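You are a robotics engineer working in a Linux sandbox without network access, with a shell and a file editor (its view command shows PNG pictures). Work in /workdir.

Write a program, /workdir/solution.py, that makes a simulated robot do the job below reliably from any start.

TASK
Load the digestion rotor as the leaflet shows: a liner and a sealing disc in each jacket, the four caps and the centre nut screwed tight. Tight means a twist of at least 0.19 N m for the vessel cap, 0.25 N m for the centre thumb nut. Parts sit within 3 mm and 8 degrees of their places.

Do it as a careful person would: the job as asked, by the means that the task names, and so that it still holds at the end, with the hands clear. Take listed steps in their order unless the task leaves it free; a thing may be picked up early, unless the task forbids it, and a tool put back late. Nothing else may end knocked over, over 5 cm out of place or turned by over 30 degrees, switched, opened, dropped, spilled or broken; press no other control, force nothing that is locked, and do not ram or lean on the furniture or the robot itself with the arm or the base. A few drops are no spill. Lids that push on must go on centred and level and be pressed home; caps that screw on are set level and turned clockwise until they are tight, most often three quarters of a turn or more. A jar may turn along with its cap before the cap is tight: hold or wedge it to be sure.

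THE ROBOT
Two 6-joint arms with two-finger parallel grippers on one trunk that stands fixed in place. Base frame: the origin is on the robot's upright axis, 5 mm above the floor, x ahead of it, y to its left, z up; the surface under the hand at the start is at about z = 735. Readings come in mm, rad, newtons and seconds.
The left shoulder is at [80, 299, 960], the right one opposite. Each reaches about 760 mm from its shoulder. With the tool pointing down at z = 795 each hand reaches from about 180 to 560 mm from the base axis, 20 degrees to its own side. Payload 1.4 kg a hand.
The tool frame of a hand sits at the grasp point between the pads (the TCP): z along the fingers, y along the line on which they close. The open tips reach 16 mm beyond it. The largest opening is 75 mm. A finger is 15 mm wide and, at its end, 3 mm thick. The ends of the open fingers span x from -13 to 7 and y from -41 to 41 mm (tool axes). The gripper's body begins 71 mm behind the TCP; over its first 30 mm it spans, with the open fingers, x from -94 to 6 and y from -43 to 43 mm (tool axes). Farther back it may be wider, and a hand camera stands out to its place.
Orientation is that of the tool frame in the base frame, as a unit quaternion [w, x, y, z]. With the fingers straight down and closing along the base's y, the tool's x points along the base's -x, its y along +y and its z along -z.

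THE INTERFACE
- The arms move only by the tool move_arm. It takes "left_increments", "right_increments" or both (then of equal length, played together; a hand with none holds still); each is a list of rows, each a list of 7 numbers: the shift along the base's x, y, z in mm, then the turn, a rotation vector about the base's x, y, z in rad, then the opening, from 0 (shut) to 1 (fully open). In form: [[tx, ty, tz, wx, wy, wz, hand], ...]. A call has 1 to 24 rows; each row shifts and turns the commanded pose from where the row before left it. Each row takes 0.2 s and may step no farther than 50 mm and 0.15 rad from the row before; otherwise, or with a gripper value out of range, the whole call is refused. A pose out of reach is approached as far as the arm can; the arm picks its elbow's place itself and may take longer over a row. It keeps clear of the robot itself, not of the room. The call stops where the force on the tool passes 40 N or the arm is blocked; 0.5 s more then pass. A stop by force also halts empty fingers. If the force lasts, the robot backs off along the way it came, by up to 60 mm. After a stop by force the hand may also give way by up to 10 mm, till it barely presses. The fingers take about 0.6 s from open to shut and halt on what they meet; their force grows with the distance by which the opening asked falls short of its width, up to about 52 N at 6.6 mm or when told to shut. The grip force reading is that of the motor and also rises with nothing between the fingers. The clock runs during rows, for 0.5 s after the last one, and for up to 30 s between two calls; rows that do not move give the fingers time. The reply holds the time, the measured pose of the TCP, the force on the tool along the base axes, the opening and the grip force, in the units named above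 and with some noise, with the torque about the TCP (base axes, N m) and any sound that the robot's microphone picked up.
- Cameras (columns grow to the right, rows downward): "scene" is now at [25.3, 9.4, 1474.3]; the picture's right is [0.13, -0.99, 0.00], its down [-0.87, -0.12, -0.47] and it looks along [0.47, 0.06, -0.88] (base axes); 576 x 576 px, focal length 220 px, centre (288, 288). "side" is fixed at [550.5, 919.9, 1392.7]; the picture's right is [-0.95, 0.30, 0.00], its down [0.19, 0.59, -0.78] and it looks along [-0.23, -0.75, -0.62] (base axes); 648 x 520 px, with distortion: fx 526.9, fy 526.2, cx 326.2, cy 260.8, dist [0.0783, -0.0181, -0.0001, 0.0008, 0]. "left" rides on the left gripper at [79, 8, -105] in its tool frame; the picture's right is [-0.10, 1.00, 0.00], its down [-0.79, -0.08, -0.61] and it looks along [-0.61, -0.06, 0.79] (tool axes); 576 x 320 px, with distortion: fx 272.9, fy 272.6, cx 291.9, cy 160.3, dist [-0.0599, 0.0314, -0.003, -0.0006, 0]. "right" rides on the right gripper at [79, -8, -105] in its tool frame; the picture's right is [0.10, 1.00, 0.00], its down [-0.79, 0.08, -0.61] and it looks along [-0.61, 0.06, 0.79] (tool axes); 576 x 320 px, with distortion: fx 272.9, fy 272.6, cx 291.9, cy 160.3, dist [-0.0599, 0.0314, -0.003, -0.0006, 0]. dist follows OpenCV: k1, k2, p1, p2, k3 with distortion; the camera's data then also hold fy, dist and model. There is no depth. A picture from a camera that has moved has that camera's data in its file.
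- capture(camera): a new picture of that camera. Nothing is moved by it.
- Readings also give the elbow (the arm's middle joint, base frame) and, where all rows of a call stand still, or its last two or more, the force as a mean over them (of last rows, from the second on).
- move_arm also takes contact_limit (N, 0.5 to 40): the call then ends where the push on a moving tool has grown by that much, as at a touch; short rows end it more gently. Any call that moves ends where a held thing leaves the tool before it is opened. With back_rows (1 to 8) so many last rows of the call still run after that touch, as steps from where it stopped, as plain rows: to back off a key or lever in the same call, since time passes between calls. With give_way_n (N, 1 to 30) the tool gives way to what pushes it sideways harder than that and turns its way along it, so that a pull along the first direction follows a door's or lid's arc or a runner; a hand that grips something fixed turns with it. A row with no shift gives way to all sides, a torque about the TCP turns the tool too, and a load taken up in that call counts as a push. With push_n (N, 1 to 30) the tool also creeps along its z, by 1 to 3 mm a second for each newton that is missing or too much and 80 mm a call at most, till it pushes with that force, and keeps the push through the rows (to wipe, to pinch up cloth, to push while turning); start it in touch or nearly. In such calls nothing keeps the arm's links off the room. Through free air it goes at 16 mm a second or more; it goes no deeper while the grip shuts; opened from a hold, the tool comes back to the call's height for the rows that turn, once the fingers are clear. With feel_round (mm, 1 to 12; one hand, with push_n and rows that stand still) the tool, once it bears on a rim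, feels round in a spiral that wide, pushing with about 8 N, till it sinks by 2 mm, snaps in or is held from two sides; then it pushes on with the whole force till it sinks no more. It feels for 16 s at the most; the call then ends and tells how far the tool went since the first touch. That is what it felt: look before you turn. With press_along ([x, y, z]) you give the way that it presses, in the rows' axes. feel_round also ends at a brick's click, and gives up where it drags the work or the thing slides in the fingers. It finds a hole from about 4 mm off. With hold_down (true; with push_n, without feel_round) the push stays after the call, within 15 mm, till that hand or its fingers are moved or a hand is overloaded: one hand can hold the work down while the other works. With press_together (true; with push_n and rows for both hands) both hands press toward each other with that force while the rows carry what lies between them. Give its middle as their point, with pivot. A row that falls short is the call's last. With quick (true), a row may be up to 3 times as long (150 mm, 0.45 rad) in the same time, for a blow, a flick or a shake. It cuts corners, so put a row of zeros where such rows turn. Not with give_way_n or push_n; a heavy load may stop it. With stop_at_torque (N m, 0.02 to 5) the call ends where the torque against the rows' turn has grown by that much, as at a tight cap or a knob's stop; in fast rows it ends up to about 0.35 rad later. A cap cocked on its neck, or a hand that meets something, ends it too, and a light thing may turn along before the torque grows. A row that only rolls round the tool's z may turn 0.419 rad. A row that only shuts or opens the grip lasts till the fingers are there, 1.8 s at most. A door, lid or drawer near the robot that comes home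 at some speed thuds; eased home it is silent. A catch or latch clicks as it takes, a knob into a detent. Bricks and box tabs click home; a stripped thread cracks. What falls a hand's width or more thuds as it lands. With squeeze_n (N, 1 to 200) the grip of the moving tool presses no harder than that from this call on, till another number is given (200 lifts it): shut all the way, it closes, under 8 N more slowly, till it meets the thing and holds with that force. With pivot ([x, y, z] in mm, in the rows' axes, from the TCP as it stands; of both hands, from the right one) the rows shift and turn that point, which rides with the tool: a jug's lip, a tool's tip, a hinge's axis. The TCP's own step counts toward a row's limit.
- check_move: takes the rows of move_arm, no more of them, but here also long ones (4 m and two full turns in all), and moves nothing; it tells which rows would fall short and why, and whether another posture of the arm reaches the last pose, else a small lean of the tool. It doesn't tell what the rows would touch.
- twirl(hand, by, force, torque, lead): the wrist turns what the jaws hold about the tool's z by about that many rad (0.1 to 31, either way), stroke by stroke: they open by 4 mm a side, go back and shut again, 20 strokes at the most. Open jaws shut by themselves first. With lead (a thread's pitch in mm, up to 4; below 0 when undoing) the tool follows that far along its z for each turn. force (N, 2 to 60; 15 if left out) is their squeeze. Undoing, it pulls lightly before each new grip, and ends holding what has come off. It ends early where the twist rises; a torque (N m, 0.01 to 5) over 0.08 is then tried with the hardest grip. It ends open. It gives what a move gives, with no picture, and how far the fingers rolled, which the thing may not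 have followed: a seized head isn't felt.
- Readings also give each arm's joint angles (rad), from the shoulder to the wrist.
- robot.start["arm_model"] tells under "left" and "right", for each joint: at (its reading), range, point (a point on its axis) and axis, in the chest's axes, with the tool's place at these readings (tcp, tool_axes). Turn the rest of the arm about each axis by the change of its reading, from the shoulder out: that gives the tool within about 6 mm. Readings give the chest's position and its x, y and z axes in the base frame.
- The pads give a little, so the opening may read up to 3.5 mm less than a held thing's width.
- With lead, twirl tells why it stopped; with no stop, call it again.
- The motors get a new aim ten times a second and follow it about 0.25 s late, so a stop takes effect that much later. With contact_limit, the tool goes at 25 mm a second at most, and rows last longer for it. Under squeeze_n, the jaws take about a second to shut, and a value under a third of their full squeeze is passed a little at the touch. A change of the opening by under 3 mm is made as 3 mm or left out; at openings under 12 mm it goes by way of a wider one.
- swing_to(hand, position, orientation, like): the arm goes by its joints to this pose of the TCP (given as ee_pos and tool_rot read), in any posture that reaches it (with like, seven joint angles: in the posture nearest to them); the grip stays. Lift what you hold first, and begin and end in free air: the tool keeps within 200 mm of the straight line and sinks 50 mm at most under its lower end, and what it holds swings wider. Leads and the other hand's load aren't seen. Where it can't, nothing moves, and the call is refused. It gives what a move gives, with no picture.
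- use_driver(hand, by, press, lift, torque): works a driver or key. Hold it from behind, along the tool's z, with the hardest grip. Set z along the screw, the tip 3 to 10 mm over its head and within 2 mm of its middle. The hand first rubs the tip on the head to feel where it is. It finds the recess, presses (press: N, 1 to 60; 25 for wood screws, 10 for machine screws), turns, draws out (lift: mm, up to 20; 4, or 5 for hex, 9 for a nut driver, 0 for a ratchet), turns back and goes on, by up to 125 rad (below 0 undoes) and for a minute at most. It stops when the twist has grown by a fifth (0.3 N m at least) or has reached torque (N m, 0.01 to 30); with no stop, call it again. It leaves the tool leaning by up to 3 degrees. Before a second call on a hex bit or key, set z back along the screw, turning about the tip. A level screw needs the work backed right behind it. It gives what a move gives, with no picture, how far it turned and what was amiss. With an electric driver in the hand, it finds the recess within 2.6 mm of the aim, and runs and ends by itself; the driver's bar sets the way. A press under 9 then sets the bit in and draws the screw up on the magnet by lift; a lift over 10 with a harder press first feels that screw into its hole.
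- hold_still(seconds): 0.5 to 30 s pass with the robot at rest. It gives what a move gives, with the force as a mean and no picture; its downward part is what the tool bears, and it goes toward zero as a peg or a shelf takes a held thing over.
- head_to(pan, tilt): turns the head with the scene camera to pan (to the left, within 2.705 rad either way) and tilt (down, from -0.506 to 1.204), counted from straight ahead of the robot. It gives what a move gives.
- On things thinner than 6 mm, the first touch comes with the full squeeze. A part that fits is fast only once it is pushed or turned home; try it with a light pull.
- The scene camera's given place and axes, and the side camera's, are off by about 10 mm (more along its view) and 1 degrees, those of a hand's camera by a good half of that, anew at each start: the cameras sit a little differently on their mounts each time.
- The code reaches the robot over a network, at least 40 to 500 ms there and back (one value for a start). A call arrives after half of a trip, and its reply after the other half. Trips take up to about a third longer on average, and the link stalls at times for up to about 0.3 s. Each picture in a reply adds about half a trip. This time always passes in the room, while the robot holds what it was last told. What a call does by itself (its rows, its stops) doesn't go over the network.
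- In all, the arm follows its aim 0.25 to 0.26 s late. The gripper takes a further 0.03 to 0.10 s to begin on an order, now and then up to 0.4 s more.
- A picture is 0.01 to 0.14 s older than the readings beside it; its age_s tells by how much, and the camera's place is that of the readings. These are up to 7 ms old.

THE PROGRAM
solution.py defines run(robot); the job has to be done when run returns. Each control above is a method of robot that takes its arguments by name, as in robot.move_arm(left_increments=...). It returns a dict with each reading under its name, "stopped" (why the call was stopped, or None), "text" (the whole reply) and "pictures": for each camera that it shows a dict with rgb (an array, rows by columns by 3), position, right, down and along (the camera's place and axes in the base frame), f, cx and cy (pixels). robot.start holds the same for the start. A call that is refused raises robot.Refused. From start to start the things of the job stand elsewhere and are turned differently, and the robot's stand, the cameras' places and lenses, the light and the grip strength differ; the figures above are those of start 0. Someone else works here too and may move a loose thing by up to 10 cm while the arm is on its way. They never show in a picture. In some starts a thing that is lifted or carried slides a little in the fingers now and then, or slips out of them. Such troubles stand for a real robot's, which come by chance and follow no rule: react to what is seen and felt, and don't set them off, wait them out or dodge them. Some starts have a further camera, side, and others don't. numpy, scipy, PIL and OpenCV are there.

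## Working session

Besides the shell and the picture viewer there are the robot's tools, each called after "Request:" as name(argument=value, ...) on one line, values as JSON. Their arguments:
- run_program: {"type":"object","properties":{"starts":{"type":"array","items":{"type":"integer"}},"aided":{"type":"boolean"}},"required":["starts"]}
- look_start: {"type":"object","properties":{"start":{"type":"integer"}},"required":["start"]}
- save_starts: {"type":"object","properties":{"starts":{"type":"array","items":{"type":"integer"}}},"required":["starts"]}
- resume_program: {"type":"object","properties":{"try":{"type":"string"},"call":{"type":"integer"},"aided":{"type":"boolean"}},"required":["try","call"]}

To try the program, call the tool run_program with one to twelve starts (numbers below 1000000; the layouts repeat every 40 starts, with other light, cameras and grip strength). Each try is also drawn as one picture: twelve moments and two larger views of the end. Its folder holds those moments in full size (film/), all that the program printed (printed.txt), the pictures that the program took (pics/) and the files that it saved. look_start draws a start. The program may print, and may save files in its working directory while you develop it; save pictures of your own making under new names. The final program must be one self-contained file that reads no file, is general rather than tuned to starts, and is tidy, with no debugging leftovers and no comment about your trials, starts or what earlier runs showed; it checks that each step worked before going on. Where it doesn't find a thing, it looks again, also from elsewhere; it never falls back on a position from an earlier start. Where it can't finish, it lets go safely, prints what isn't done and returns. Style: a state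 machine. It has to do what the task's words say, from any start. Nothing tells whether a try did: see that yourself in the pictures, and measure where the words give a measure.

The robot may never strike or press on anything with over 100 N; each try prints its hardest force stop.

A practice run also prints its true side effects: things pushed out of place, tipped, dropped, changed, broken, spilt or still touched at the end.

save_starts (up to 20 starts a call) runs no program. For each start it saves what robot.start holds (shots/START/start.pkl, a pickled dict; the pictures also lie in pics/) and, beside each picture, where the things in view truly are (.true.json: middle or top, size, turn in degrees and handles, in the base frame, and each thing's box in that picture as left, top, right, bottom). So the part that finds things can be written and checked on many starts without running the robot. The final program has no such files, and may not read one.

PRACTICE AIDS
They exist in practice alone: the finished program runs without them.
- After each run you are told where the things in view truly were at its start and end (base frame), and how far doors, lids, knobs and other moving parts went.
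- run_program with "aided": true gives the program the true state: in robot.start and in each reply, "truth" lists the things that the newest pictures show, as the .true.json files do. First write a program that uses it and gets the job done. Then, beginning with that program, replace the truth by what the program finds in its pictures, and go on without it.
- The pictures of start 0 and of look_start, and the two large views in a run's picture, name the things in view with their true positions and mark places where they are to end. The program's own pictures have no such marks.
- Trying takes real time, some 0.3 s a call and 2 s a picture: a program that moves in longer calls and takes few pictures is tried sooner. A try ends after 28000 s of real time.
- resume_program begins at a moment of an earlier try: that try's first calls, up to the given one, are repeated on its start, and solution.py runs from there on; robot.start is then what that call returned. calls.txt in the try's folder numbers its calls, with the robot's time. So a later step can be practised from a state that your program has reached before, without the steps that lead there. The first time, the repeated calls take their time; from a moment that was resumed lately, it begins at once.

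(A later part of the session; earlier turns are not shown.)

```bash
cd /workdir && cat src/60_plan.py src/70_arm.py
```

```text
# ---------------------------------------------------------------- keeping clear

class Clutter:
    """Whatever else stands on the bench, as far as a view from the head shows it."""
    STEP, CORNER, SHAPE = 8.0, np.array([60.0, -960.0, 0.0]), (120, 240, 44)

    def __init__(self, world, view):
        self.bench = world.bench
        smooth = cv2.GaussianBlur(view.rgb, (0, 0), 1.0) + 6
        light, warmth = smooth[..., 1], np.log(smooth[..., 0] / smooth[..., 2])
        known = view.mask_of(world.located(), 10)
        other = ((light < 78) | (light > 172) | (abs(warmth + 0.19) > 0.17)) & (known < 0.5)
        floor = (light > 150) & (warmth < 0.04)
        heights = np.arange(self.SHAPE[2]) * self.STEP
        cells = self.CORNER + self.bench.p + self.STEP * grid(*map(np.arange, self.SHAPE[:2]), [0])
        standing = np.flatnonzero(view.sample(other.astype(np.float32), view.project(cells)) > 0.5)
        pixels = view.project(cells[standing, None] + heights[:, None] * up(1))
        filled = np.where(heights < 100, view.sample(other.astype(np.float32), pixels, 1.0),
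                          view.sample((other & ~floor).astype(np.float32), pixels, 1.0)) > 0.5
        solid = np.zeros((len(cells), len(heights)), bool)
        solid[standing] = (np.cumsum(~filled, 1) <= heights / 60) & filled
        solid = ndimage.binary_opening(solid.reshape(self.SHAPE), np.ones((2, 2, 1)))
        self.field = self.STEP * (ndimage.distance_transform_edt(~solid) - ndimage.distance_transform_edt(solid))

    def distances(self, points):
        cells = np.clip(np.rint((points - self.bench.p - self.CORNER) / self.STEP), 0, np.array(self.SHAPE) - 1)
        return self.field[tuple(cells.astype(int).T)]


class Obstacles:
    """The things as upright columns, with the bench, the robot's chest plate and the clutter."""

    def __init__(self, world, without=()):
        self.bench_z, self.clutter = world.bench.p[2], world.clutter
        columns = [(0, 0, 60, 1500)]
        for thing in world.located():
            if thing in without or isinstance(thing.parent, Tool):
                continue
            (p, R), kind = thing.pose(), thing.kind
            if kind in (ROTOR, SHIELD):
                columns += [(*(p + R @ solid.at)[:2], solid.radius, p[2] + solid.top) for solid in kind.solids]
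            else:
                shares = (0.5,) if abs(R[2, 2]) > 0.98 else (0.2, 0.5, 0.8)
                top = thing.centre()[2] + abs(R[2, 2]) * kind.height / 2 + norm(R[:2, 2]) * kind.radius
                columns += [(*(p + R[:, 2] * kind.height * share)[:2], kind.radius, top) for share in shares]
        self.columns = np.array(columns, float)

    def clearance(self, points):
        """Distance from the nearest of the points to the nearest thing, up to 60 mm."""
        low, high = points.min(0), points.max(0)
        x, y, radius, top = self.columns.T
        near = (np.hypot(x - np.clip(x, low[0], high[0]), y - np.clip(y, low[1], high[1])) < radius + 60) & (top + 60 > low[2])
        if not near.any():
            return 60.0
        points = points[points[:, 2] < top[near].max() + 60]
        beside = np.hypot(points[:, :1] - x[near], points[:, 1:2] - y[near]) - radius[near]
        above = points[:, 2:] - top[near]
        return min(60.0, np.where((beside > 0) & (above > 0), np.hypot(beside, above), np.maximum(beside, above)).min())

    def room(self, points):
        """Distances to the things, the chest plate, the bench and the clutter."""
        return np.array([self.clearance(points), np.maximum(CHEST_PLATE[0] - points, points - CHEST_PLATE[1]).max(1).min(),
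                         points[:, 2].min() - self.bench_z, self.clutter.distances(points).min() if self.clutter else 60.0])


def carried_points(part):
    """Points on a held part, in the tool frame."""
    rims = [circle(solid.radius, z, 24 if solid.radius > 40 else 10) for solid in part.kind.solids
            for z in np.linspace(solid.bottom, solid.top, 2 + int((solid.top - solid.bottom) / 15))]
    rims += [circle(radius, 0, 16) for radius in np.arange(12, part.kind.radius - 15, 16)]
    return np.vstack(rims) @ part.R.T + part.p


def between(a, b, shift, turn):
    """Joint angles from a to b, without a, in steps that move the TCP no more than this."""
    poses = [forward(q) for q in np.linspace(a, b, 7)]
    pace = max(max(norm(p1 - p0) / shift, norm(rotv(R1 @ R0.T)) / turn) for (p0, R0), (p1, R1) in zip(poses, poses[1:]))
    count = max(1, math.ceil(max(6 * pace, abs(b - a).max() / (2 * turn))))
    return list(np.linspace(a, b, count + 1)[1:])


def route(tool, goal, shape, obstacles):
    """Corners, in joint angles, of a way to the goal that keeps the hand and its load clear."""
    start, margin = tool.q, np.array([30.0, 30.0, 30.0, 20.0])

    def place(q):
        p, R = tool.pose_at(q)
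        return shape @ R.T + p

    def raised(q, height):
        p, R = tool.pose_at(q)
        rise = max(0.0, obstacles.bench_z + height - p[2])
        straight = tool.solve(p + up(rise), R)
        if joint_margin(straight) > 0.05 and abs(straight - q).max() < 0.8:
            return straight
        return q - np.eye(6)[1] * rise / max(300.0, apart(p, ARM_BASE[tool.side]))

    ends = [(place(q), obstacles.room(place(q))) for q in (start, goal)]

    def shortfall(corners, enough):
        worst = 0.0
        for a, b in zip([start] + corners, corners):
            for q in between(a, b, 14, 0.12):
                points = place(q)
                needed = np.min([margin] + [room - 3 + 0.15 * norm(points[0] - end[0]) for end, room in ends], 0)
                worst = max(worst, ((needed - obstacles.room(points)) * [1, 1, 1, 0.4]).max())
                if worst >= enough:
                    return worst
        return worst

    ways = [[goal]] + [[raised(start, height), raised(goal, height), goal] for height in range(110, 400, 35)]
    chance = np.random.default_rng(0)
    for height in np.tile([180, 240, 300], 8):
        a, b = raised(start, height), raised(goal, height)
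        detour = (a + b) / 2 + [0, -0.2, 0.2, 0, 0, 0] + chance.normal(0, 0.2, 6)
        ways.append([a, np.clip(detour, JOINT_LOW + 0.1, JOINT_HIGH - 0.1), b, goal])
    best, least = None, math.inf
    for corners in ways:
        lacking = shortfall(corners, least)
        if lacking < least:
            best, least = corners, lacking
        if least < 3:
            break
    return best


# ---------------------------------------------------------------- choosing grasps

YAW_STEP = PI / 24
YAWS = np.arange(48) * YAW_STEP
TILTS = np.arange(0.0, 1.15, 0.1)
LOW_VIEW = (np.maximum(0, TILTS[:, None] - 0.6) / 0.1) ** 2     # cost of a tilt at which the camera hardly sees a seat
HOVER = 42.0
SIGHT_LINE = np.linspace([79, 0, -105], [12, 0, 5], 10)

# The hand, tilt and yaw to take a part by, and its seat or else a spot on the bench.
# laying: the tool's axes at that spot, if the part cannot be stood upright there.
Plan = namedtuple('Plan', 'cost part side tilt yaw seat spot laying', defaults=(None, None, None))


def pick_gap(kind):
    return kind.width + 20


def release_gap(kind):
    return kind.width + 10


def grip_place(part):
    """The point of a part that is to come between the fingertips."""
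    (p, R), kind = part.pose(), part.kind
    return p + R[:, 2] * (kind.grip if R[2, 2] > -0.7 else max(kind.body.bottom + 2, kind.height / 2))


def lack(value, wanted, scale):
    return (np.maximum(0, wanted - value) / scale) ** 2


def posture_cost(tool, p, R, shape, obstacles, rise):
    """How awkward it is to come straight down by the rise to this pose; infinite if it cannot be done."""
    q = tool.solve(p, R)
    if joint_margin(q) < 0.03:
        return math.inf
    margin = min(joint_margin(q), joint_margin(tool.solve(p + up(rise), R)))
    if margin < 0.03:
        return math.inf
    points = shape @ R.T + p
    things, plate, bench, clutter = obstacles.room(points)
    least = min(things, points[shape[:, 2] < -30, 2].min() - obstacles.bench_z)
    if least < 2.5 or plate < -10 or bench < -1:
        return math.inf
    blind = obstacles.room(SIGHT_LINE @ R.T + p)[:2].min() < 6
    return lack(least, 16, 5) + lack(plate, 16, 5) + min(12, lack(clutter, 16, 8)) + 2 * blind + \
        lack(margin, 0.25, 0.12) + lack(q[2], 1.0, 0.35) + 0.5 * q[4] ** 4 + 0.15 * q[5] ** 2


def posture_costs(world, point, gap, obstacles, rise, tilts=TILTS, yaws=YAWS):
    """The cost of having a point between the fingertips, by hand, tilt and yaw."""
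    costs, shape = np.full((2, len(tilts), len(yaws)), math.inf), hand_points(gap)
    for s, t, y in np.ndindex(costs.shape):
        offset = point - ARM_BASE[SIDES[s]]
        if norm(offset[:2]) < 560 + 290 * abs(tilts[t]) and abs(wrap(yaws[y] - bearing(offset))) < 2.6:
            R = tool_axes(yaws[y], tilts[t])
            costs[s, t, y] = posture_cost(world.tools[SIDES[s]], point - R @ GRIP_POINT, R, shape, obstacles, rise)
    return costs


def best_pair(taking, putting, turn=None):
    """Cheapest hand, tilt and yaw to take a part by; turn is what it must be turned by, up to sixths of a turn."""
    if turn is None:
        later = putting.min(2, keepdims=True)
    else:
        first, sixth = math.floor(turn / YAW_STEP), len(YAWS) // 6
        putting = np.maximum(putting, np.roll(putting, -1, 2))
        later = np.min([np.roll(putting, -first - sixth * k, 2) for k in range(6)], 0)
    total = taking + later + 4 * (TILTS[:, None] - 0.4) ** 2
    s, t, y = np.unravel_index(total.argmin(), total.shape)
    return total.min(), SIDES[s], TILTS[t], YAWS[y]


def free_spots(world, part, count):
    """A few places of the bench, well apart and best first, where the part may be set down."""
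    spots = grid(np.arange(250, 560, 15), np.arange(-480, 481, 15), [world.bench.p[2]])
    x, y, radius, _ = Obstacles(world, [part]).columns.T
    space = np.minimum((np.hypot(spots[:, :1] - x, spots[:, 1:2] - y) - radius).min(1), world.clutter.distances(spots))
    space = space - part.kind.radius
    merit = np.where(space > 25, np.minimum(space, 70) - 0.1 * np.hypot(spots[:, 0] - 350, spots[:, 1]), -math.inf)
    chosen = []
    while len(chosen) < count and merit.max() > -math.inf:
        chosen.append(spots[merit.argmax()])
        merit[norm(spots - chosen[-1]) < 90] = -math.inf
    return chosen


def bench_costs(world, part, point, tilts=TILTS, yaws=YAWS):
    return posture_costs(world, point, pick_gap(part.kind), Obstacles(world, [part]), HOVER, tilts, yaws)


def plan_righting(world, part):
    """How to set a fallen part down a quarter turn nearer to upright, or else so that this can be done next."""
    kind, axis, quarter = part.kind, part.pose()[1][:, 2], 16
    tilts, yaws, lying = np.arange(-11, 14) * PI / 2 / quarter, YAWS[::2], axis[2] > -0.7
    first_yaws = bearing(axis) + np.array([0, PI]) if lying else yaws
    taking = bench_costs(world, part, grip_place(part), tilts, first_yaws)
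    plans = [Plan(math.inf, part, None, 0, 0)]
    for spot in free_spots(world, part, 5):
        flat = bench_costs(world, part, spot + up(kind.radius), tilts, yaws)
        standing = bench_costs(world, part, spot + up(kind.grip), tilts, yaws).min(2)
        standing = np.pad(standing, ((0, 0), (quarter, quarter)), constant_values=math.inf)
        raised = standing[:, 2 * quarter:], standing[:, :-2 * quarter]
        onward = [(flat + costs[..., None]).min((0, 1)) for costs in raised]
        onward = [np.minimum(onward[way], np.roll(onward[1 - way], len(yaws) // 2)) for way in (0, 1)]
        for s, t, y in np.argwhere(taking < math.inf):
            plan = Plan(taking[s, t, y], part, SIDES[s], tilts[t], first_yaws[y], None, spot)
            if lying:
                plans.append(plan._replace(cost=plan.cost + raised[y][s, t]))
            for end, way in [(t, y)] if lying else [(t + quarter, 0), (t - quarter, 1)]:
                if 0 <= end < len(tilts):
                    costs = flat[s, end] + onward[way]
                    plans.append(plan._replace(cost=plan.cost + costs.min() + 4, laying=tool_axes(yaws[costs.argmin()], tilts[end])))
    return min(plans, key=lambda plan: plan.cost)


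def longest_run(flags):
    """First index and length of the longest run of true flags round a circle."""
    best, length = (0, 0), 0
    for index, flag in enumerate(np.tile(flags, 2)):
        length = length + 1 if flag else 0
        if length > best[1]:
            best = (index - length + 1, length)
    return best


def best_stroke(costs, side):
    """The hand, the tilt and the range of yaws with which to turn something about the vertical."""
    choices = []
    for limit in (7, 15, 40):
        for s, t in np.ndindex(costs.shape[:2]):
            first, count = longest_run(costs[s, t] < limit)
            if count > 2:
                cost = 60 / (count - 1) + 0.4 * np.roll(costs[s, t], -first)[:count].mean() + 0.5 * (SIDES[s] != side) + limit
                choices.append((cost, SIDES[s], TILTS[t], first * YAW_STEP, (first + count - 1) * YAW_STEP))
    if not choices:
        raise Stopped('there is no room to turn the hand')
    return min(choices)[1:]


def viewing_angles(world, sides, target, skew):
    """A hand and its joint angles to look at a point, past the fingertips, from a safe distance."""
    obstacles, sight, shape = Obstacles(world), np.array([-0.36, 0.0, 0.93]), hand_points(FULL_GAP)
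    choices = grid(range(len(sides)), np.arange(-4, 5) * 0.4, np.arange(-2, 4) * 0.2 + 0.1, (270, 320, 380))
    costs = abs(choices - [0, skew, 0.3, 270]) @ [0.7, 1, 1.5, 0.006]
    for index, turn, tilt, distance in choices[np.argsort(costs)]:
        side = sides[int(index)]
        R = tool_axes(bearing(target - ARM_BASE[side]) + turn, tilt)
        p = target - R @ (distance * sight + world.cameras[side].p)
        q = world.tools[side].solve(p, R)
        if joint_margin(q) > 0.08 and (obstacles.room(shape @ R.T + p) > [45, 45, 120, 30]).all() and \
                obstacles.room(target - np.linspace(110, distance, 8)[:, None] * (R @ sight))[:2].min() > 0:
            return side, q
    return None, None


# ---------------------------------------------------------------- moving

class Stopped(Exception):
    """A move ended early."""


def friction(q):
    """How far each joint comes to rest behind its aim."""
    return ([3.5, 5.5, 4.7, 5.8, 4.6, 3.3] + abs(gravity_load(q)) * [0, .85, .6, .3, .5, 0]) * 1e-3


class Arm:
    """Moves one arm along joint angles, aiming ahead of each joint by what its friction holds back."""

    def __init__(self, robot, world, side):
        self.robot, self.world, self.side, self.tool = robot, world, side, world.tools[side]
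        self.given_mount = world.cameras[side].mean()
        self.rest = np.array([0.9 if side == 'left' else -0.9, -0.1, 1.6, 1.3, 0.0, 0.0])
        self.aim, self.command, self.sent = self.tool.q, self.tool.q, forward(self.tool.q)
        self.bias, self.bias_doubt = up(2), 4.0     # added to each place sent, and its variance
        self.gap = FULL_GAP

    def held(self):
        return next((part for part in self.world.parts if part.parent is self.tool), None)

    def empty(self):
        return self.tool.gap < 15

    def read(self, q):
        self.tool.move(q, np.tanh((self.command - q) / 0.002))

    def send(self, commands, gap=None, **options):
        """Aim the motors at joint angles, a row each or more where a step is long; then move the fingers."""
        pace, commands = 3 if options.get('quick') else 1, list(np.clip(commands, JOINT_LOW, JOINT_HIGH))
        steps = [(q, self.gap) for a, b in zip([self.command] + commands, commands)
                 for q in between(a, b, 40 * pace, 0.135 * pace)]
        steps += [] if gap is None else [(commands[-1], gap)]
        for first in range(0, len(steps), 24):
            rows, (p0, R0) = [], self.sent
            for command, self.gap in steps[first:first + 24]:
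                p, R = forward(command)
                row = (*(p + self.bias - p0), *rotv(R @ R0.T), self.gap / FULL_GAP)
                rows.append([round(float(value), 6) for value in row])
                p0, R0 = p + self.bias, R
            reply = self.robot.move_arm(**{self.side + '_increments': rows}, **options)
            q = read_angles(self.side, reply)
            stopped = reply['stopped'] or 'out of reach' in reply['text'] and 'a row fell short'
            self.command, self.sent = (q, forward(q)) if stopped else (command, (p0, R0))
            self.tool.gap = reply[self.side + '_finger_gap']
            self.read(q)
            if stopped or self.held() and self.empty():
                self.aim, self.bias_doubt = q, self.bias_doubt + 2.0
                raise Stopped(stopped or 'the part has slipped out')

    def follow(self, path, free=True, **options):
        """Go through the joint angles. In free air, learn from where the tool comes to rest."""
        path = np.array(path)
        self.aim = path[-1]
        path = np.where(abs(path - self.tool.q).max(0) < 0.002, self.tool.q, path)
        commands, heading, last = [], np.zeros(6), self.tool.q
        for q in path:
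            moved = abs(q - last) > 0.0015
            heading, last = np.where(moved, np.sign(q - last), heading), np.where(moved, q, last)
            commands.append(q + friction(q) * heading)
        speed = abs(np.diff([self.tool.q, *path], axis=0)[-2:]).max()
        self.send(commands, **options)
        if free:
            error = forward(self.aim)[0] - forward(self.tool.q)[0]
            if norm(error) > 20:
                raise Stopped('the arm is held back')
            gain = self.bias_doubt / (self.bias_doubt + 1.5 + (30 * speed) ** 2)
            self.bias = np.clip(self.bias + gain * np.clip(error, -4, 4), -8, 8)
            self.bias_doubt = (1 - gain) * self.bias_doubt + 0.1

    def travel(self, goal):
        """Go to joint angles through free air."""
        held = self.held()
        shape = hand_points(max(self.gap, self.tool.gap))[::2]
        shape = np.vstack([shape, carried_points(held)]) if held else shape
        path = [self.tool.q]
        for corner in route(self.tool, goal, shape, Obstacles(self.world)):
            path += between(path[-1], corner, 34, 0.11)
        self.follow(path[1:-1] + [(path[-2] + 3 * goal) / 4, goal])

    def reach(self, p, R):
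        goal = self.tool.solve(p, R)
        if joint_margin(goal) <= 0:
            raise Stopped('the pose is out of reach')
        self.travel(goal)

    def glide(self, *legs, free=True):
        """Go along straight lines; each leg is a place, its axes and the length of a row."""
        path, (p0, R0) = [], self.tool.pose_at(self.aim)
        for p, R, step in legs:
            turn = rotv(R @ R0.T)
            count = max(1, math.ceil(max(norm(p - p0), 150 * norm(turn)) / step))
            path += [self.tool.solve(p0 + (p - p0) * k / count, rotm(turn * k / count) @ R0) for k in range(1, count + 1)]
            p0, R0 = p, R
        path = [q for q in path if joint_margin(q) > 0]
        if path:
            self.follow(self.allow_for_play(path), free)

    def allow_for_play(self, path):
        """The readings at which the joints, coming from where they are, are truly on the path."""
        slack = self.tool.errors[2]
        ahead = np.array(path) - self.tool.q - slack * self.tool.play
        return path - slack * np.where(abs(ahead) > 0.002, np.sign(ahead), self.tool.play)

    def rise(self, height, step=12.0):
        p, R = self.tool.pose()
        self.aim = self.tool.q + self.tool.errors[2] * self.tool.play
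        self.glide((p + up(min(height, 10)), R, 5), (p + up(height), R, step))

    def off_by(self, p, R, point):
        """How far a point of the tool frame is from where this pose would put it; height counts for less."""
        at, axes = self.tool.pose()
        return norm((at + axes @ point - p - R @ point) * [1, 1, 0.7])

    def settle(self, p, R, point, tolerance):
        for allowed in tolerance * np.array([1, 1, 1.4, 1.8]):
            if self.off_by(p, R, point) > allowed:
                self.glide((p, R, 5))

    def grip(self, gap):
        """Move the fingers, with the motors aimed where the joints are."""
        self.send([self.tool.q], gap)

    def park(self):
        if abs(self.tool.q - self.rest).max() > 0.1:
            self.travel(self.rest)

    def look(self):
        picture = self.robot.capture(camera=self.side)['pictures'][self.side]
        eye, axes = picture_pose(picture)
        R = axes @ self.given_mount[1].T
        q = inverse(eye - R @ self.given_mount[0] - ARM_BASE[self.side], R)
        if q is not None and abs(q - self.tool.q).max() < 0.05:
            self.read(q)
        return self.world.observe(self.side, picture)
```

```bash
cd /workdir && cat src/80_job.py
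```

```text
# ---------------------------------------------------------------- the job

# A place for one part: the thing that takes it, and the foot of the seated part in that thing's frame.
Seat = namedtuple('Seat', 'kind base foot')
Thread = namedtuple('Thread', 'angle length torque')
THREADS = {CAP.name: Thread(6 * PI, 7.5, 0.19), NUT.name: Thread(12.16 * PI, 7.6, 0.25)}


class Job:
    """The state machine: each state is a method that returns the next state."""

    def __init__(self, robot):
        self.robot, self.world = robot, World(robot.start)
        self.arms = {side: Arm(robot, self.world, side) for side in SIDES}
        self.arm = self.arms['left']
        self.plan = None
        self.tight = set()
        self.turned = 0.0           # how far the cap or nut in work has been turned
        self.found = 0              # how many things the last search left located
        self.setbacks = Counter()   # by part and state
        self.failed = []            # plans that did not work

    def run(self):
        state = self.survey
        while state:
            try:
                state = state()
            except (Stopped, self.robot.Refused) as trouble:
                print('A move did not go through:', trouble)
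                state = self.recover if self.may_retry(None, 'move', 40) else \
                    self.finish if self.may_retry(None, 'finish', 3) else self.report

    # ---- looking

    def use(self, side):
        if side != self.arm.side:
            self.arm.park()
        self.arm = self.arms[side]
        return self.arm

    def glance(self):
        return self.world.observe('scene', self.robot.capture(camera='scene')['pictures']['scene'])

    def overview(self):
        for arm in self.arms.values():
            arm.park()
        return self.glance()

    def look_at(self, target, skew=0.0, sides=None):
        sides = sides or sorted(SIDES, key=lambda side: side != self.arm.side)
        side, q = viewing_angles(self.world, sides, target, skew)
        if side is None:
            return None
        arm = self.use(side)
        arm.gap = FULL_GAP
        arm.travel(q)
        return arm.look()

    def dismiss(self, part):
        self.world.dismissed += [] if part.certain else [(part.kind, part.centre())]
        part.parent = None

    def find_in(self, view):
        """Find missing parts in a view, and look more closely at those that may be something else."""
        if view is None:
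            return
        self.world.find_missing(view)
        for part in self.world.parts:
            for skew in (0, 0.8):
                if part.parent is self.world.bench and not part.certain:
                    self.look_at(part.centre(), skew)
            if part.parent is self.world.bench and not part.certain:
                self.dismiss(part)

    # ---- planning

    def may_retry(self, part, step, limit):
        self.setbacks[part, step] += 1
        return self.setbacks[part, step] <= limit

    def failures(self, part):
        return [plan for plan in self.failed if plan.part is part]

    def taking_costs(self, part):
        costs = bench_costs(self.world, part, grip_place(part))
        for plan in self.failures(part):
            likeness = np.exp(-(wrap(YAWS - plan.yaw) / 0.5) ** 2 - ((TILTS[:, None] - plan.tilt) / 0.3) ** 2)
            costs[SIDES.index(plan.side)] += 2 * likeness
            costs += 1
        return costs

    def seated(self, kind, base=None):
        return [part for part in self.world.parts
                if part.kind is kind and isinstance(part.parent, Thing) and base in (None, part.parent)]

    def slack(self):
        return [part for part in self.seated(CAP) + self.seated(NUT) if part not in self.tight]

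    def open_seats(self, kind):
        rotor = self.world.rotor
        if kind is JACKET:
            return [Seat(kind, rotor, socket + up(kind.seat)) for socket in SOCKETS
                    if all(apart(socket, jacket.p) > 20 for jacket in self.seated(JACKET))]
        bases, floor = ([rotor], 0) if kind.count == 1 else (self.seated(JACKET), JACKET.seat)
        return [Seat(kind, base, up(kind.seat - floor)) for base in bases if not self.seated(kind, base)]

    def around(self, kind, base):
        """The obstacles for a hand that works on a part of this kind: all but the stack that the part is on."""
        if base is self.world.rotor:
            return Obstacles(self.world, [] if kind is JACKET else [base] + self.seated(kind))
        return Obstacles(self.world, [base] + [part for part in self.world.parts if part.parent is base])

    @staticmethod
    def place_of(seat):
        p, R = seat.base.pose()
        mouth = p + R @ (seat.foot + up(seat.kind.entry - seat.kind.seat))
        return mouth - up(seat.kind.entry - seat.kind.seat)

    def make_plan(self, parts, seats):
        """The cheapest way to bring one of the upright parts to one of the seats, if need be by way of the bench."""
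        world, kind = self.world, parts[0].kind
        taking = [self.taking_costs(part) for part in parts]
        putting = [posture_costs(world, self.place_of(seat) + up(kind.grip), release_gap(kind),
                                 self.around(kind, seat.base), kind.entry - kind.seat + 22) + LOW_VIEW for seat in seats]
        plans = []
        for part, take in zip(parts, taking):
            turn = bearing(world.rotor.R[:, 0]) - bearing(part.R[:, 0]) if part.flats_known else None
            for seat, put in zip(seats, putting):
                cost, side, tilt, yaw = best_pair(take, put, turn)
                plans.append(Plan(cost + (side != self.arm.side), part, side, tilt, yaw, seat))
        if min(plan.cost for plan in plans) > 6:
            part, take = min(zip(parts, taking), key=lambda pair: pair[1].min())
            for spot in free_spots(world, part, 5):
                relay = bench_costs(world, part, spot + up(kind.grip))
                cost, side, tilt, yaw = best_pair(take, relay)
                onward = min(best_pair(relay, put)[0] for put in putting)
                plans.append(Plan(cost + onward + 4, part, side, tilt, yaw, None, spot))
        return min(plans, key=lambda plan: plan.cost)

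    def holding_pose(self, foot, yaw):
        """The pose of the tool, at this yaw, that holds its part upright with the foot there."""
        part = self.arm.held()
        R = tool_axes(0, math.atan2(-part.R[0, 2], -part.R[2, 2]))
        swing = np.cross(R @ part.R[:, 2], up(1))
        R = rz(yaw) @ rotm(unit(swing) * lean(R @ part.R)) @ R
        return foot - R @ part.p, R

    def matching_yaw(self, yaw):
        """The nearest yaw of the tool at which a held jacket's flats match the sockets'."""
        part = self.arm.held()
        if part.kind is not JACKET or not self.plan.seat:
            return yaw
        flats = self.holding_pose(np.zeros(3), yaw)[1] @ part.R[:, 0]
        return yaw + wrap(bearing(self.world.rotor.R[:, 0]) - bearing(flats), PI / 3)

    def best_holding_yaw(self, foot, obstacles, rise):
        shape = hand_points(release_gap(self.arm.held().kind))
        yaws = {round(wrap(self.matching_yaw(yaw)), 4) for yaw in YAWS}
        cost, yaw = min((posture_cost(self.arm.tool, *self.holding_pose(foot, yaw), shape, obstacles, rise), yaw)
                        for yaw in yaws)
        return yaw if cost < math.inf else None

    def over_seat(self, height):
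        """The pose that holds the part over its seat; after two misses the aim is varied."""
        misses = self.setbacks[self.plan.part, 'insert']
        shift, twist = (rz(2.4 * misses) @ [1.4, 0, 0], 0.04 * misses * (-1) ** misses) if misses > 1 else (0, 0)
        return self.holding_pose(self.place_of(self.plan.seat) + up(height) + shift, self.matching_yaw(self.plan.yaw) + twist)

    def height_over_seat(self):
        return self.plan.part.pose()[0][2] - self.place_of(self.plan.seat)[2]

    def touched_rotor(self, hard=1.0):
        self.world.rotor.loosen(hard * np.array([.5, .5, 0, 0, 0, .01]))

    def misfit(self, foot, allowed):
        """Look at the part just let go: how far it is from sitting level with its foot there. None if it is gone."""
        world, part, base = self.world, self.plan.part, self.plan.seat.base
        R, misfit = rz(bearing(part.pose_in(base)[1][:, 0])), 0.0
        part.put(None, *part.pose(), np.zeros(6))
        view = self.arm.look()
        if world.find_seated(view, part, base, foot, R):
            misfit = max(part.p[2] - foot[2], 22 * lean(part.R))
        if misfit < allowed:
            part.put(base, foot, R, [.3, .3, .1, 0, 0, .02] if base is world.rotor else np.zeros(6))
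        return misfit if part.seen_in is view or not world.gone(view, part) else None

    def take_back(self, lost=False):
        """Count a part that does not sit in its seat as loose, or as lost."""
        part, bench = self.plan.part, self.world.bench
        part.put(bench, *part.pose_in(bench), [2, 2, 2, .05, .05, .05])
        if lost:
            self.dismiss(part)
        self.failed.append(self.plan)
        return self.choose

    def turn(self, target):
        """Turn the seated cap or nut stroke by stroke until it has been turned so far clockwise in all.

        True if the twist has stopped the hand twice running before that."""
        part, seat, kind = self.plan.part, self.plan.seat, self.plan.part.kind
        thread, sense, stops = THREADS[kind.name], np.sign(target - self.turned), 0
        lowest = self.place_of(seat) + up(kind.grip - thread.length)
        costs = posture_costs(self.world, lowest, release_gap(kind), self.around(kind, seat.base), 35)
        side, tilt, low, high = best_stroke(costs, self.arm.side)
        arm, middle = self.use(side), (low + high) / 2

        def pose(yaw, rise=0.0):
            R = tool_axes(yaw, tilt)
            return grip_place(part) + up(rise - 1) - R @ GRIP_POINT, R

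        def arc(start, end, step, rise=0.0):
            yaws = np.linspace(start, end, math.ceil(abs(end - start) / step) + 1)[1:]
            path = [arm.tool.solve(*pose(yaw, rise)) for yaw in yaws]
            if any(q is None for q in path):
                raise Stopped('the stroke is out of reach')
            return path

        def yaw_now():
            return middle + wrap(tool_yaw(arm.tool.pose()[1]) - middle)

        arm.gap = release_gap(kind)
        arm.reach(*pose(middle, 28))
        arm.look()
        if arm.off_by(*pose(middle, 28), GRIP_POINT) > 20:
            raise Stopped('the rotor has moved')
        arm.settle(*pose(middle, 28), GRIP_POINT, 3.5)
        arm.glide((*pose(middle), 6))
        while stops < 2 and sense * (target - self.turned) > 0:
            start, end = middle + sense * (high - middle) * np.array([not stops, -1])
            arm.follow(arc(yaw_now(), start, 0.3), quick=True)
            self.touched_rotor(1 + 4 * stops)
            arm.look()
            arm.settle(*pose(start), GRIP_POINT, 2.5)
            arm.grip(0)
            slow_from = start if stops else end if sense < 0 else np.clip(start + self.turned - thread.angle + 1, end, start)
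            try:
                arm.follow(arc(start, slow_from, 0.22, -1.5 * sense) + arc(slow_from, end, 0.04, -1.5), free=False,
                           quick=bool(slow_from != start), stop_at_torque=thread.torque + (0.05 if sense > 0 else 0.5))
                stops = 0
            except Stopped:
                stops = stops + 1 if abs(start - yaw_now()) < 0.3 else 1
            self.turned += start - yaw_now()
            part.p = seat.foot - up(thread.length * np.clip(self.turned / thread.angle, 0, 1))
            arm.grip(release_gap(kind))
        arm.rise(30)
        self.touched_rotor(5)
        return stops == 2

    def abandon(self):
        """Note that the plan did not work, and get the hand free for another."""
        self.failed.append(self.plan)
        if self.arm.held():
            self.plan.part.flats_known = False
            return self.set_down
        self.arm.rise(HOVER)
        return self.choose

    # ---- states

    def survey(self):
        """Find everything from above, then learn each arm's errors by looking at the rotor."""
        world = self.world
        for side in SIDES:
            world.fit_fingers(world.view(side, self.robot.start['pictures'][side]))
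        view = self.overview()
        world.find_missing(view)
        world.clutter = Clutter(world, view)
        for spot in grid((420, 560, 280), (0, 180, -180, 360, -360), [world.bench.p[2] + 30]):
            if world.rotor.parent is None:
                self.look_at(spot)
        if world.rotor.parent is None:
            return self.finish
        for side in ('right', 'left'):
            for skew in (0.8, -0.8):
                self.look_at(world.rotor.pose()[0] + up(30), skew, [side])
        return self.search

    def search(self):
        """Look for what is missing: from the head, then from the hands, beginning where it was last known."""
        world = self.world
        if world.missing() or not all(part.certain for part in world.located()):
            for _ in range(3):
                dismissed = len(world.dismissed)
                self.find_in(self.overview())
                if len(world.dismissed) == dismissed:
                    break
        spots = list(grid((200, 340, 480, 620), np.arange(-630, 631, 180), [world.bench.p[2] + 15]))
        spot = self.plan.part.centre() if self.plan else np.array([200.0, 450.0, 0.0])
        while spots and world.missing():
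            spot = spots.pop(int(np.argmin([apart(other, spot) + 2 * other[0] * (not self.plan) for other in spots])))
            self.find_in(self.look_at(spot))
        self.found = len(world.located())
        return self.choose

    def choose(self):
        """Take the leaflet's next step."""
        world = self.world
        self.glance()
        if len(world.located()) < self.found:
            return self.search
        kind = next((kind for kind in LEAFLET_ORDER if self.open_seats(kind)), None)
        parts = [part for part in world.loose(kind) if len(self.failures(part)) < 10]
        parts = [part for part in parts if part.p[2] > 14 and part.upright()] or parts
        upright = [part for part in parts if part.upright()]
        plans = [self.make_plan(upright, self.open_seats(kind))] if upright else []
        if not plans or plans[0].cost == math.inf:
            plans = [plan_righting(world, part) for part in parts if part not in upright]
        plans = [plan for plan in plans if plan.cost < math.inf]
        if not plans:
            world.dismissed.clear()
            return self.search if kind and self.may_retry(None, 'search', 2) else self.finish
        self.plan = plan = min(plans, key=lambda plan: plan.cost)
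        return self.inspect if kind is JACKET and plan.seat and not plan.part.flats_known else self.approach

    def inspect(self):
        """See how the jacket's foot is turned, and plan the grasp accordingly."""
        jacket = self.plan.part
        for skew in (0, 0.9, -0.9):
            if jacket.parent and not jacket.flats_known:
                view = self.look_at(jacket.pose()[0] + up(20), skew, [self.plan.side])
                if view and jacket.seen_in is view:
                    self.world.find_flats(view, jacket)
        jacket.flats_known = True
        if jacket.parent:
            self.plan = self.make_plan([jacket], self.open_seats(JACKET))
        return self.approach if jacket.parent and self.plan.cost < math.inf else self.choose

    def approach(self):
        """Bring the open hand over the part and look at it closely."""
        plan, part = self.plan, self.plan.part
        arm = self.use(plan.side)
        expected, R = grip_place(part), tool_axes(plan.yaw, plan.tilt)
        arm.gap = pick_gap(part.kind)
        arm.reach(expected + up(HOVER) - R @ GRIP_POINT, R)
        part.loosen([2, 2, 0, 0, 0, 0])
        view = arm.look()
        if part.seen_in is view and self.world.find_ends(view, part):
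            return self.choose if self.may_retry(part, 'ends', 8) else self.abandon()
        if part.seen_in is view and apart(grip_place(part), expected) < 12:
            return self.grasp
        self.failed.append(plan)
        if part.seen_in is not view:
            self.dismiss(part)
            self.world.find_missing(view)
        return self.choose

    def grasp(self):
        """Lower the fingers round the part, shut them, check the width between them, and lift."""
        arm, part, kind = self.arm, self.plan.part, self.plan.part.kind
        expected, R = grip_place(part), tool_axes(self.plan.yaw, self.plan.tilt)
        arm.glide((expected + up(24) - R @ GRIP_POINT, R, 10), (expected - R @ GRIP_POINT, R, 6))
        view = arm.look()
        part.parent = self.world.bench      # from so low down, something else may hide it
        if arm.off_by(grip_place(part) - R @ GRIP_POINT, R, GRIP_POINT) > 10:
            return self.abandon()
        if kind is JACKET and part.seen_in is view:
            self.world.find_flats(view, part)
        arm.settle(grip_place(part) - R @ GRIP_POINT, R, GRIP_POINT, 1.8)
        arm.grip(0)
        if abs(arm.tool.gap - kind.width) > 4:
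            arm.grip(pick_gap(kind))
            return self.abandon()
        p, axes = part.pose_in(arm.tool)
        p[1] -= (p + axes[:, 2] * kind.grip)[1]
        part.put(arm.tool, p, axes, [1, .4, 1, .012, .015, .02], GRIP_POINT)
        arm.rise(40)
        self.setbacks[part, 'insert'] = self.setbacks[part, 'align'] = 0
        return self.carry if self.plan.seat else self.set_down

    def set_down(self):
        """Put the held part on a free spot, to take it again in a better way."""
        world, arm, part, laying = self.world, self.arm, self.arm.held(), self.plan.laying
        spots = ([] if self.plan.spot is None else [self.plan.spot]) + free_spots(world, part, 12)
        self.plan = self.plan._replace(seat=None)
        for spot in spots:
            yaw = self.best_holding_yaw(spot, Obstacles(world), HOVER)
            if yaw is not None or laying is not None:
                break
        else:
            spot, laying = part.centre(), arm.tool.pose()[1]

        def pose(height):
            place = np.r_[spot[:2], world.bench.p[2] + height]
            if laying is None:
                return self.holding_pose(place, yaw)
            points = carried_points(part) @ laying.T
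            return place - np.r_[points[:, :2].mean(0), points[:, 2].min()], laying

        arm.reach(*pose(30))
        arm.look()
        arm.glide((*pose(8), 10), (*pose(-2), 3), free=False)
        p, R = part.pose_in(world.bench)
        arm.grip(pick_gap(part.kind))
        if laying is None:
            p, R = p * [1, 1, 0], rz(bearing(R[:, 0]))
        part.put(world.bench, p, R, [3, 3, .2, .003, .003, .1])
        arm.rise(HOVER)
        arm.look()
        return self.choose

    def carry(self):
        arm, seat, kind = self.arm, self.plan.seat, self.plan.part.kind
        rise = kind.entry - kind.seat + 22
        yaw = self.best_holding_yaw(self.place_of(seat), self.around(kind, seat.base), rise)
        if yaw is None:
            return self.set_down
        self.plan = self.plan._replace(yaw=yaw)
        arm.reach(*self.over_seat(rise))
        return self.align

    def align(self):
        """Look at the held part and its seat together, and bring the one just over the other."""
        arm, part = self.arm, self.plan.part
        height = part.kind.entry - part.kind.seat + 5
        for count in range(4):
            view = arm.look()
            if part.seen_in is not view and not self.world.find_held(view, part):
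                return self.abandon()
            if arm.off_by(*self.over_seat(self.height_over_seat()), np.array([0, 0, -100])) > 20:
                return self.carry if self.may_retry(part, 'align', 8) else self.abandon()
            if count and arm.off_by(*self.over_seat(height), part.p) < 1.3:
                break
            arm.settle(*self.over_seat(height), part.p, 1.3)
        return self.insert

    def insert(self):
        """Lower the part into its seat; if it does not go in, lift it and aim again."""
        arm, part = self.arm, self.plan.part
        entry = part.kind.entry - part.kind.seat
        arm.glide((*self.over_seat(max(-4, entry - 11)), 2.5), free=False)
        if entry > 8 and self.height_over_seat() < entry - 4.5:
            arm.glide((*self.over_seat(-3), 6), free=False)
        self.touched_rotor()
        if self.height_over_seat() < min(0.6 * entry, 7):
            return self.release
        arm.rise(entry + 9 - self.height_over_seat(), 6)
        return self.align if self.may_retry(part, 'insert', 6) else self.abandon()

    def release(self):
        arm, part = self.arm, self.plan.part
        arm.grip(release_gap(part.kind))
        part.put(self.world.bench, *part.pose_in(self.world.bench), [2, 2, 2, .05, .05, .05])
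        arm.rise(30)
        return self.check

    def check(self):
        """See that the part sits in its seat; a cap or the nut may stand a little proud until its thread catches."""
        threaded = self.plan.part.kind.name in THREADS
        allowed, self.turned = 3.4 if threaded else 2.4, 0.0
        misfit = self.misfit(self.plan.seat.foot, allowed)
        if misfit is None or misfit >= allowed:
            return self.take_back(lost=misfit is None)
        return self.screw if threaded else self.choose

    def screw(self):
        """Turn a cap or the nut until it is tight, and see that it has gone down its thread."""
        thread = THREADS[self.plan.part.kind.name]
        stopped = self.turn(thread.angle + 20)
        allowed = 5.0 if self.turned > thread.angle - 2 else 2.4
        misfit = self.misfit(self.plan.seat.foot - up(thread.length), allowed)
        if misfit is None:
            return self.take_back(lost=True)
        if not stopped or misfit >= allowed:
            return self.unscrew
        self.tight.add(self.plan.part)
        return self.choose

    def unscrew(self):
        """Undo a cap or nut that has jammed or not caught, to set it on afresh."""
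        self.turned = min(self.turned, THREADS[self.plan.part.kind.name].angle)
        return self.finish if self.turn(-3) else self.take_back()

    def recover(self):
        """After a move has ended early, back away and find out how things stand."""
        arm, plan, part = self.arm, self.plan, self.arm.held()
        self.touched_rotor(5)
        if part and not arm.empty():
            arm.rise(40)
            return self.carry if plan.seat and self.may_retry(part, 'align', 8) else self.abandon()
        if part:
            part.put(None, *part.pose(), np.zeros(6))
        arm.grip(min(FULL_GAP, max(arm.gap, release_gap(plan.part.kind) if plan else 0)))
        if part and plan.seat and apart(part.p, self.place_of(plan.seat)) < 8:
            arm.rise(15)
            return self.check
        arm.rise(40)
        if plan and plan.part in self.slack():
            return self.screw
        self.failed += [plan] if plan and not part else []
        return self.choose

    def finish(self):
        """Put down what is held and take the hands away."""
        if self.arm.held():
            self.set_down()
        for arm in self.arms.values():
            arm.park()
        return self.report

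    def report(self):
        undone = ['%d x %s not in place' % (kind.count - len(self.seated(kind)), kind.name)
                  for kind in LEAFLET_ORDER if len(self.seated(kind)) < kind.count]
        undone += ['a %s not tight' % part.kind.name for part in self.slack()]
        print('Not done: ' + ', '.join(undone) if undone else 'The rotor is loaded; the caps and the nut are tight.')


def run(robot):
    Job(robot).run()
```

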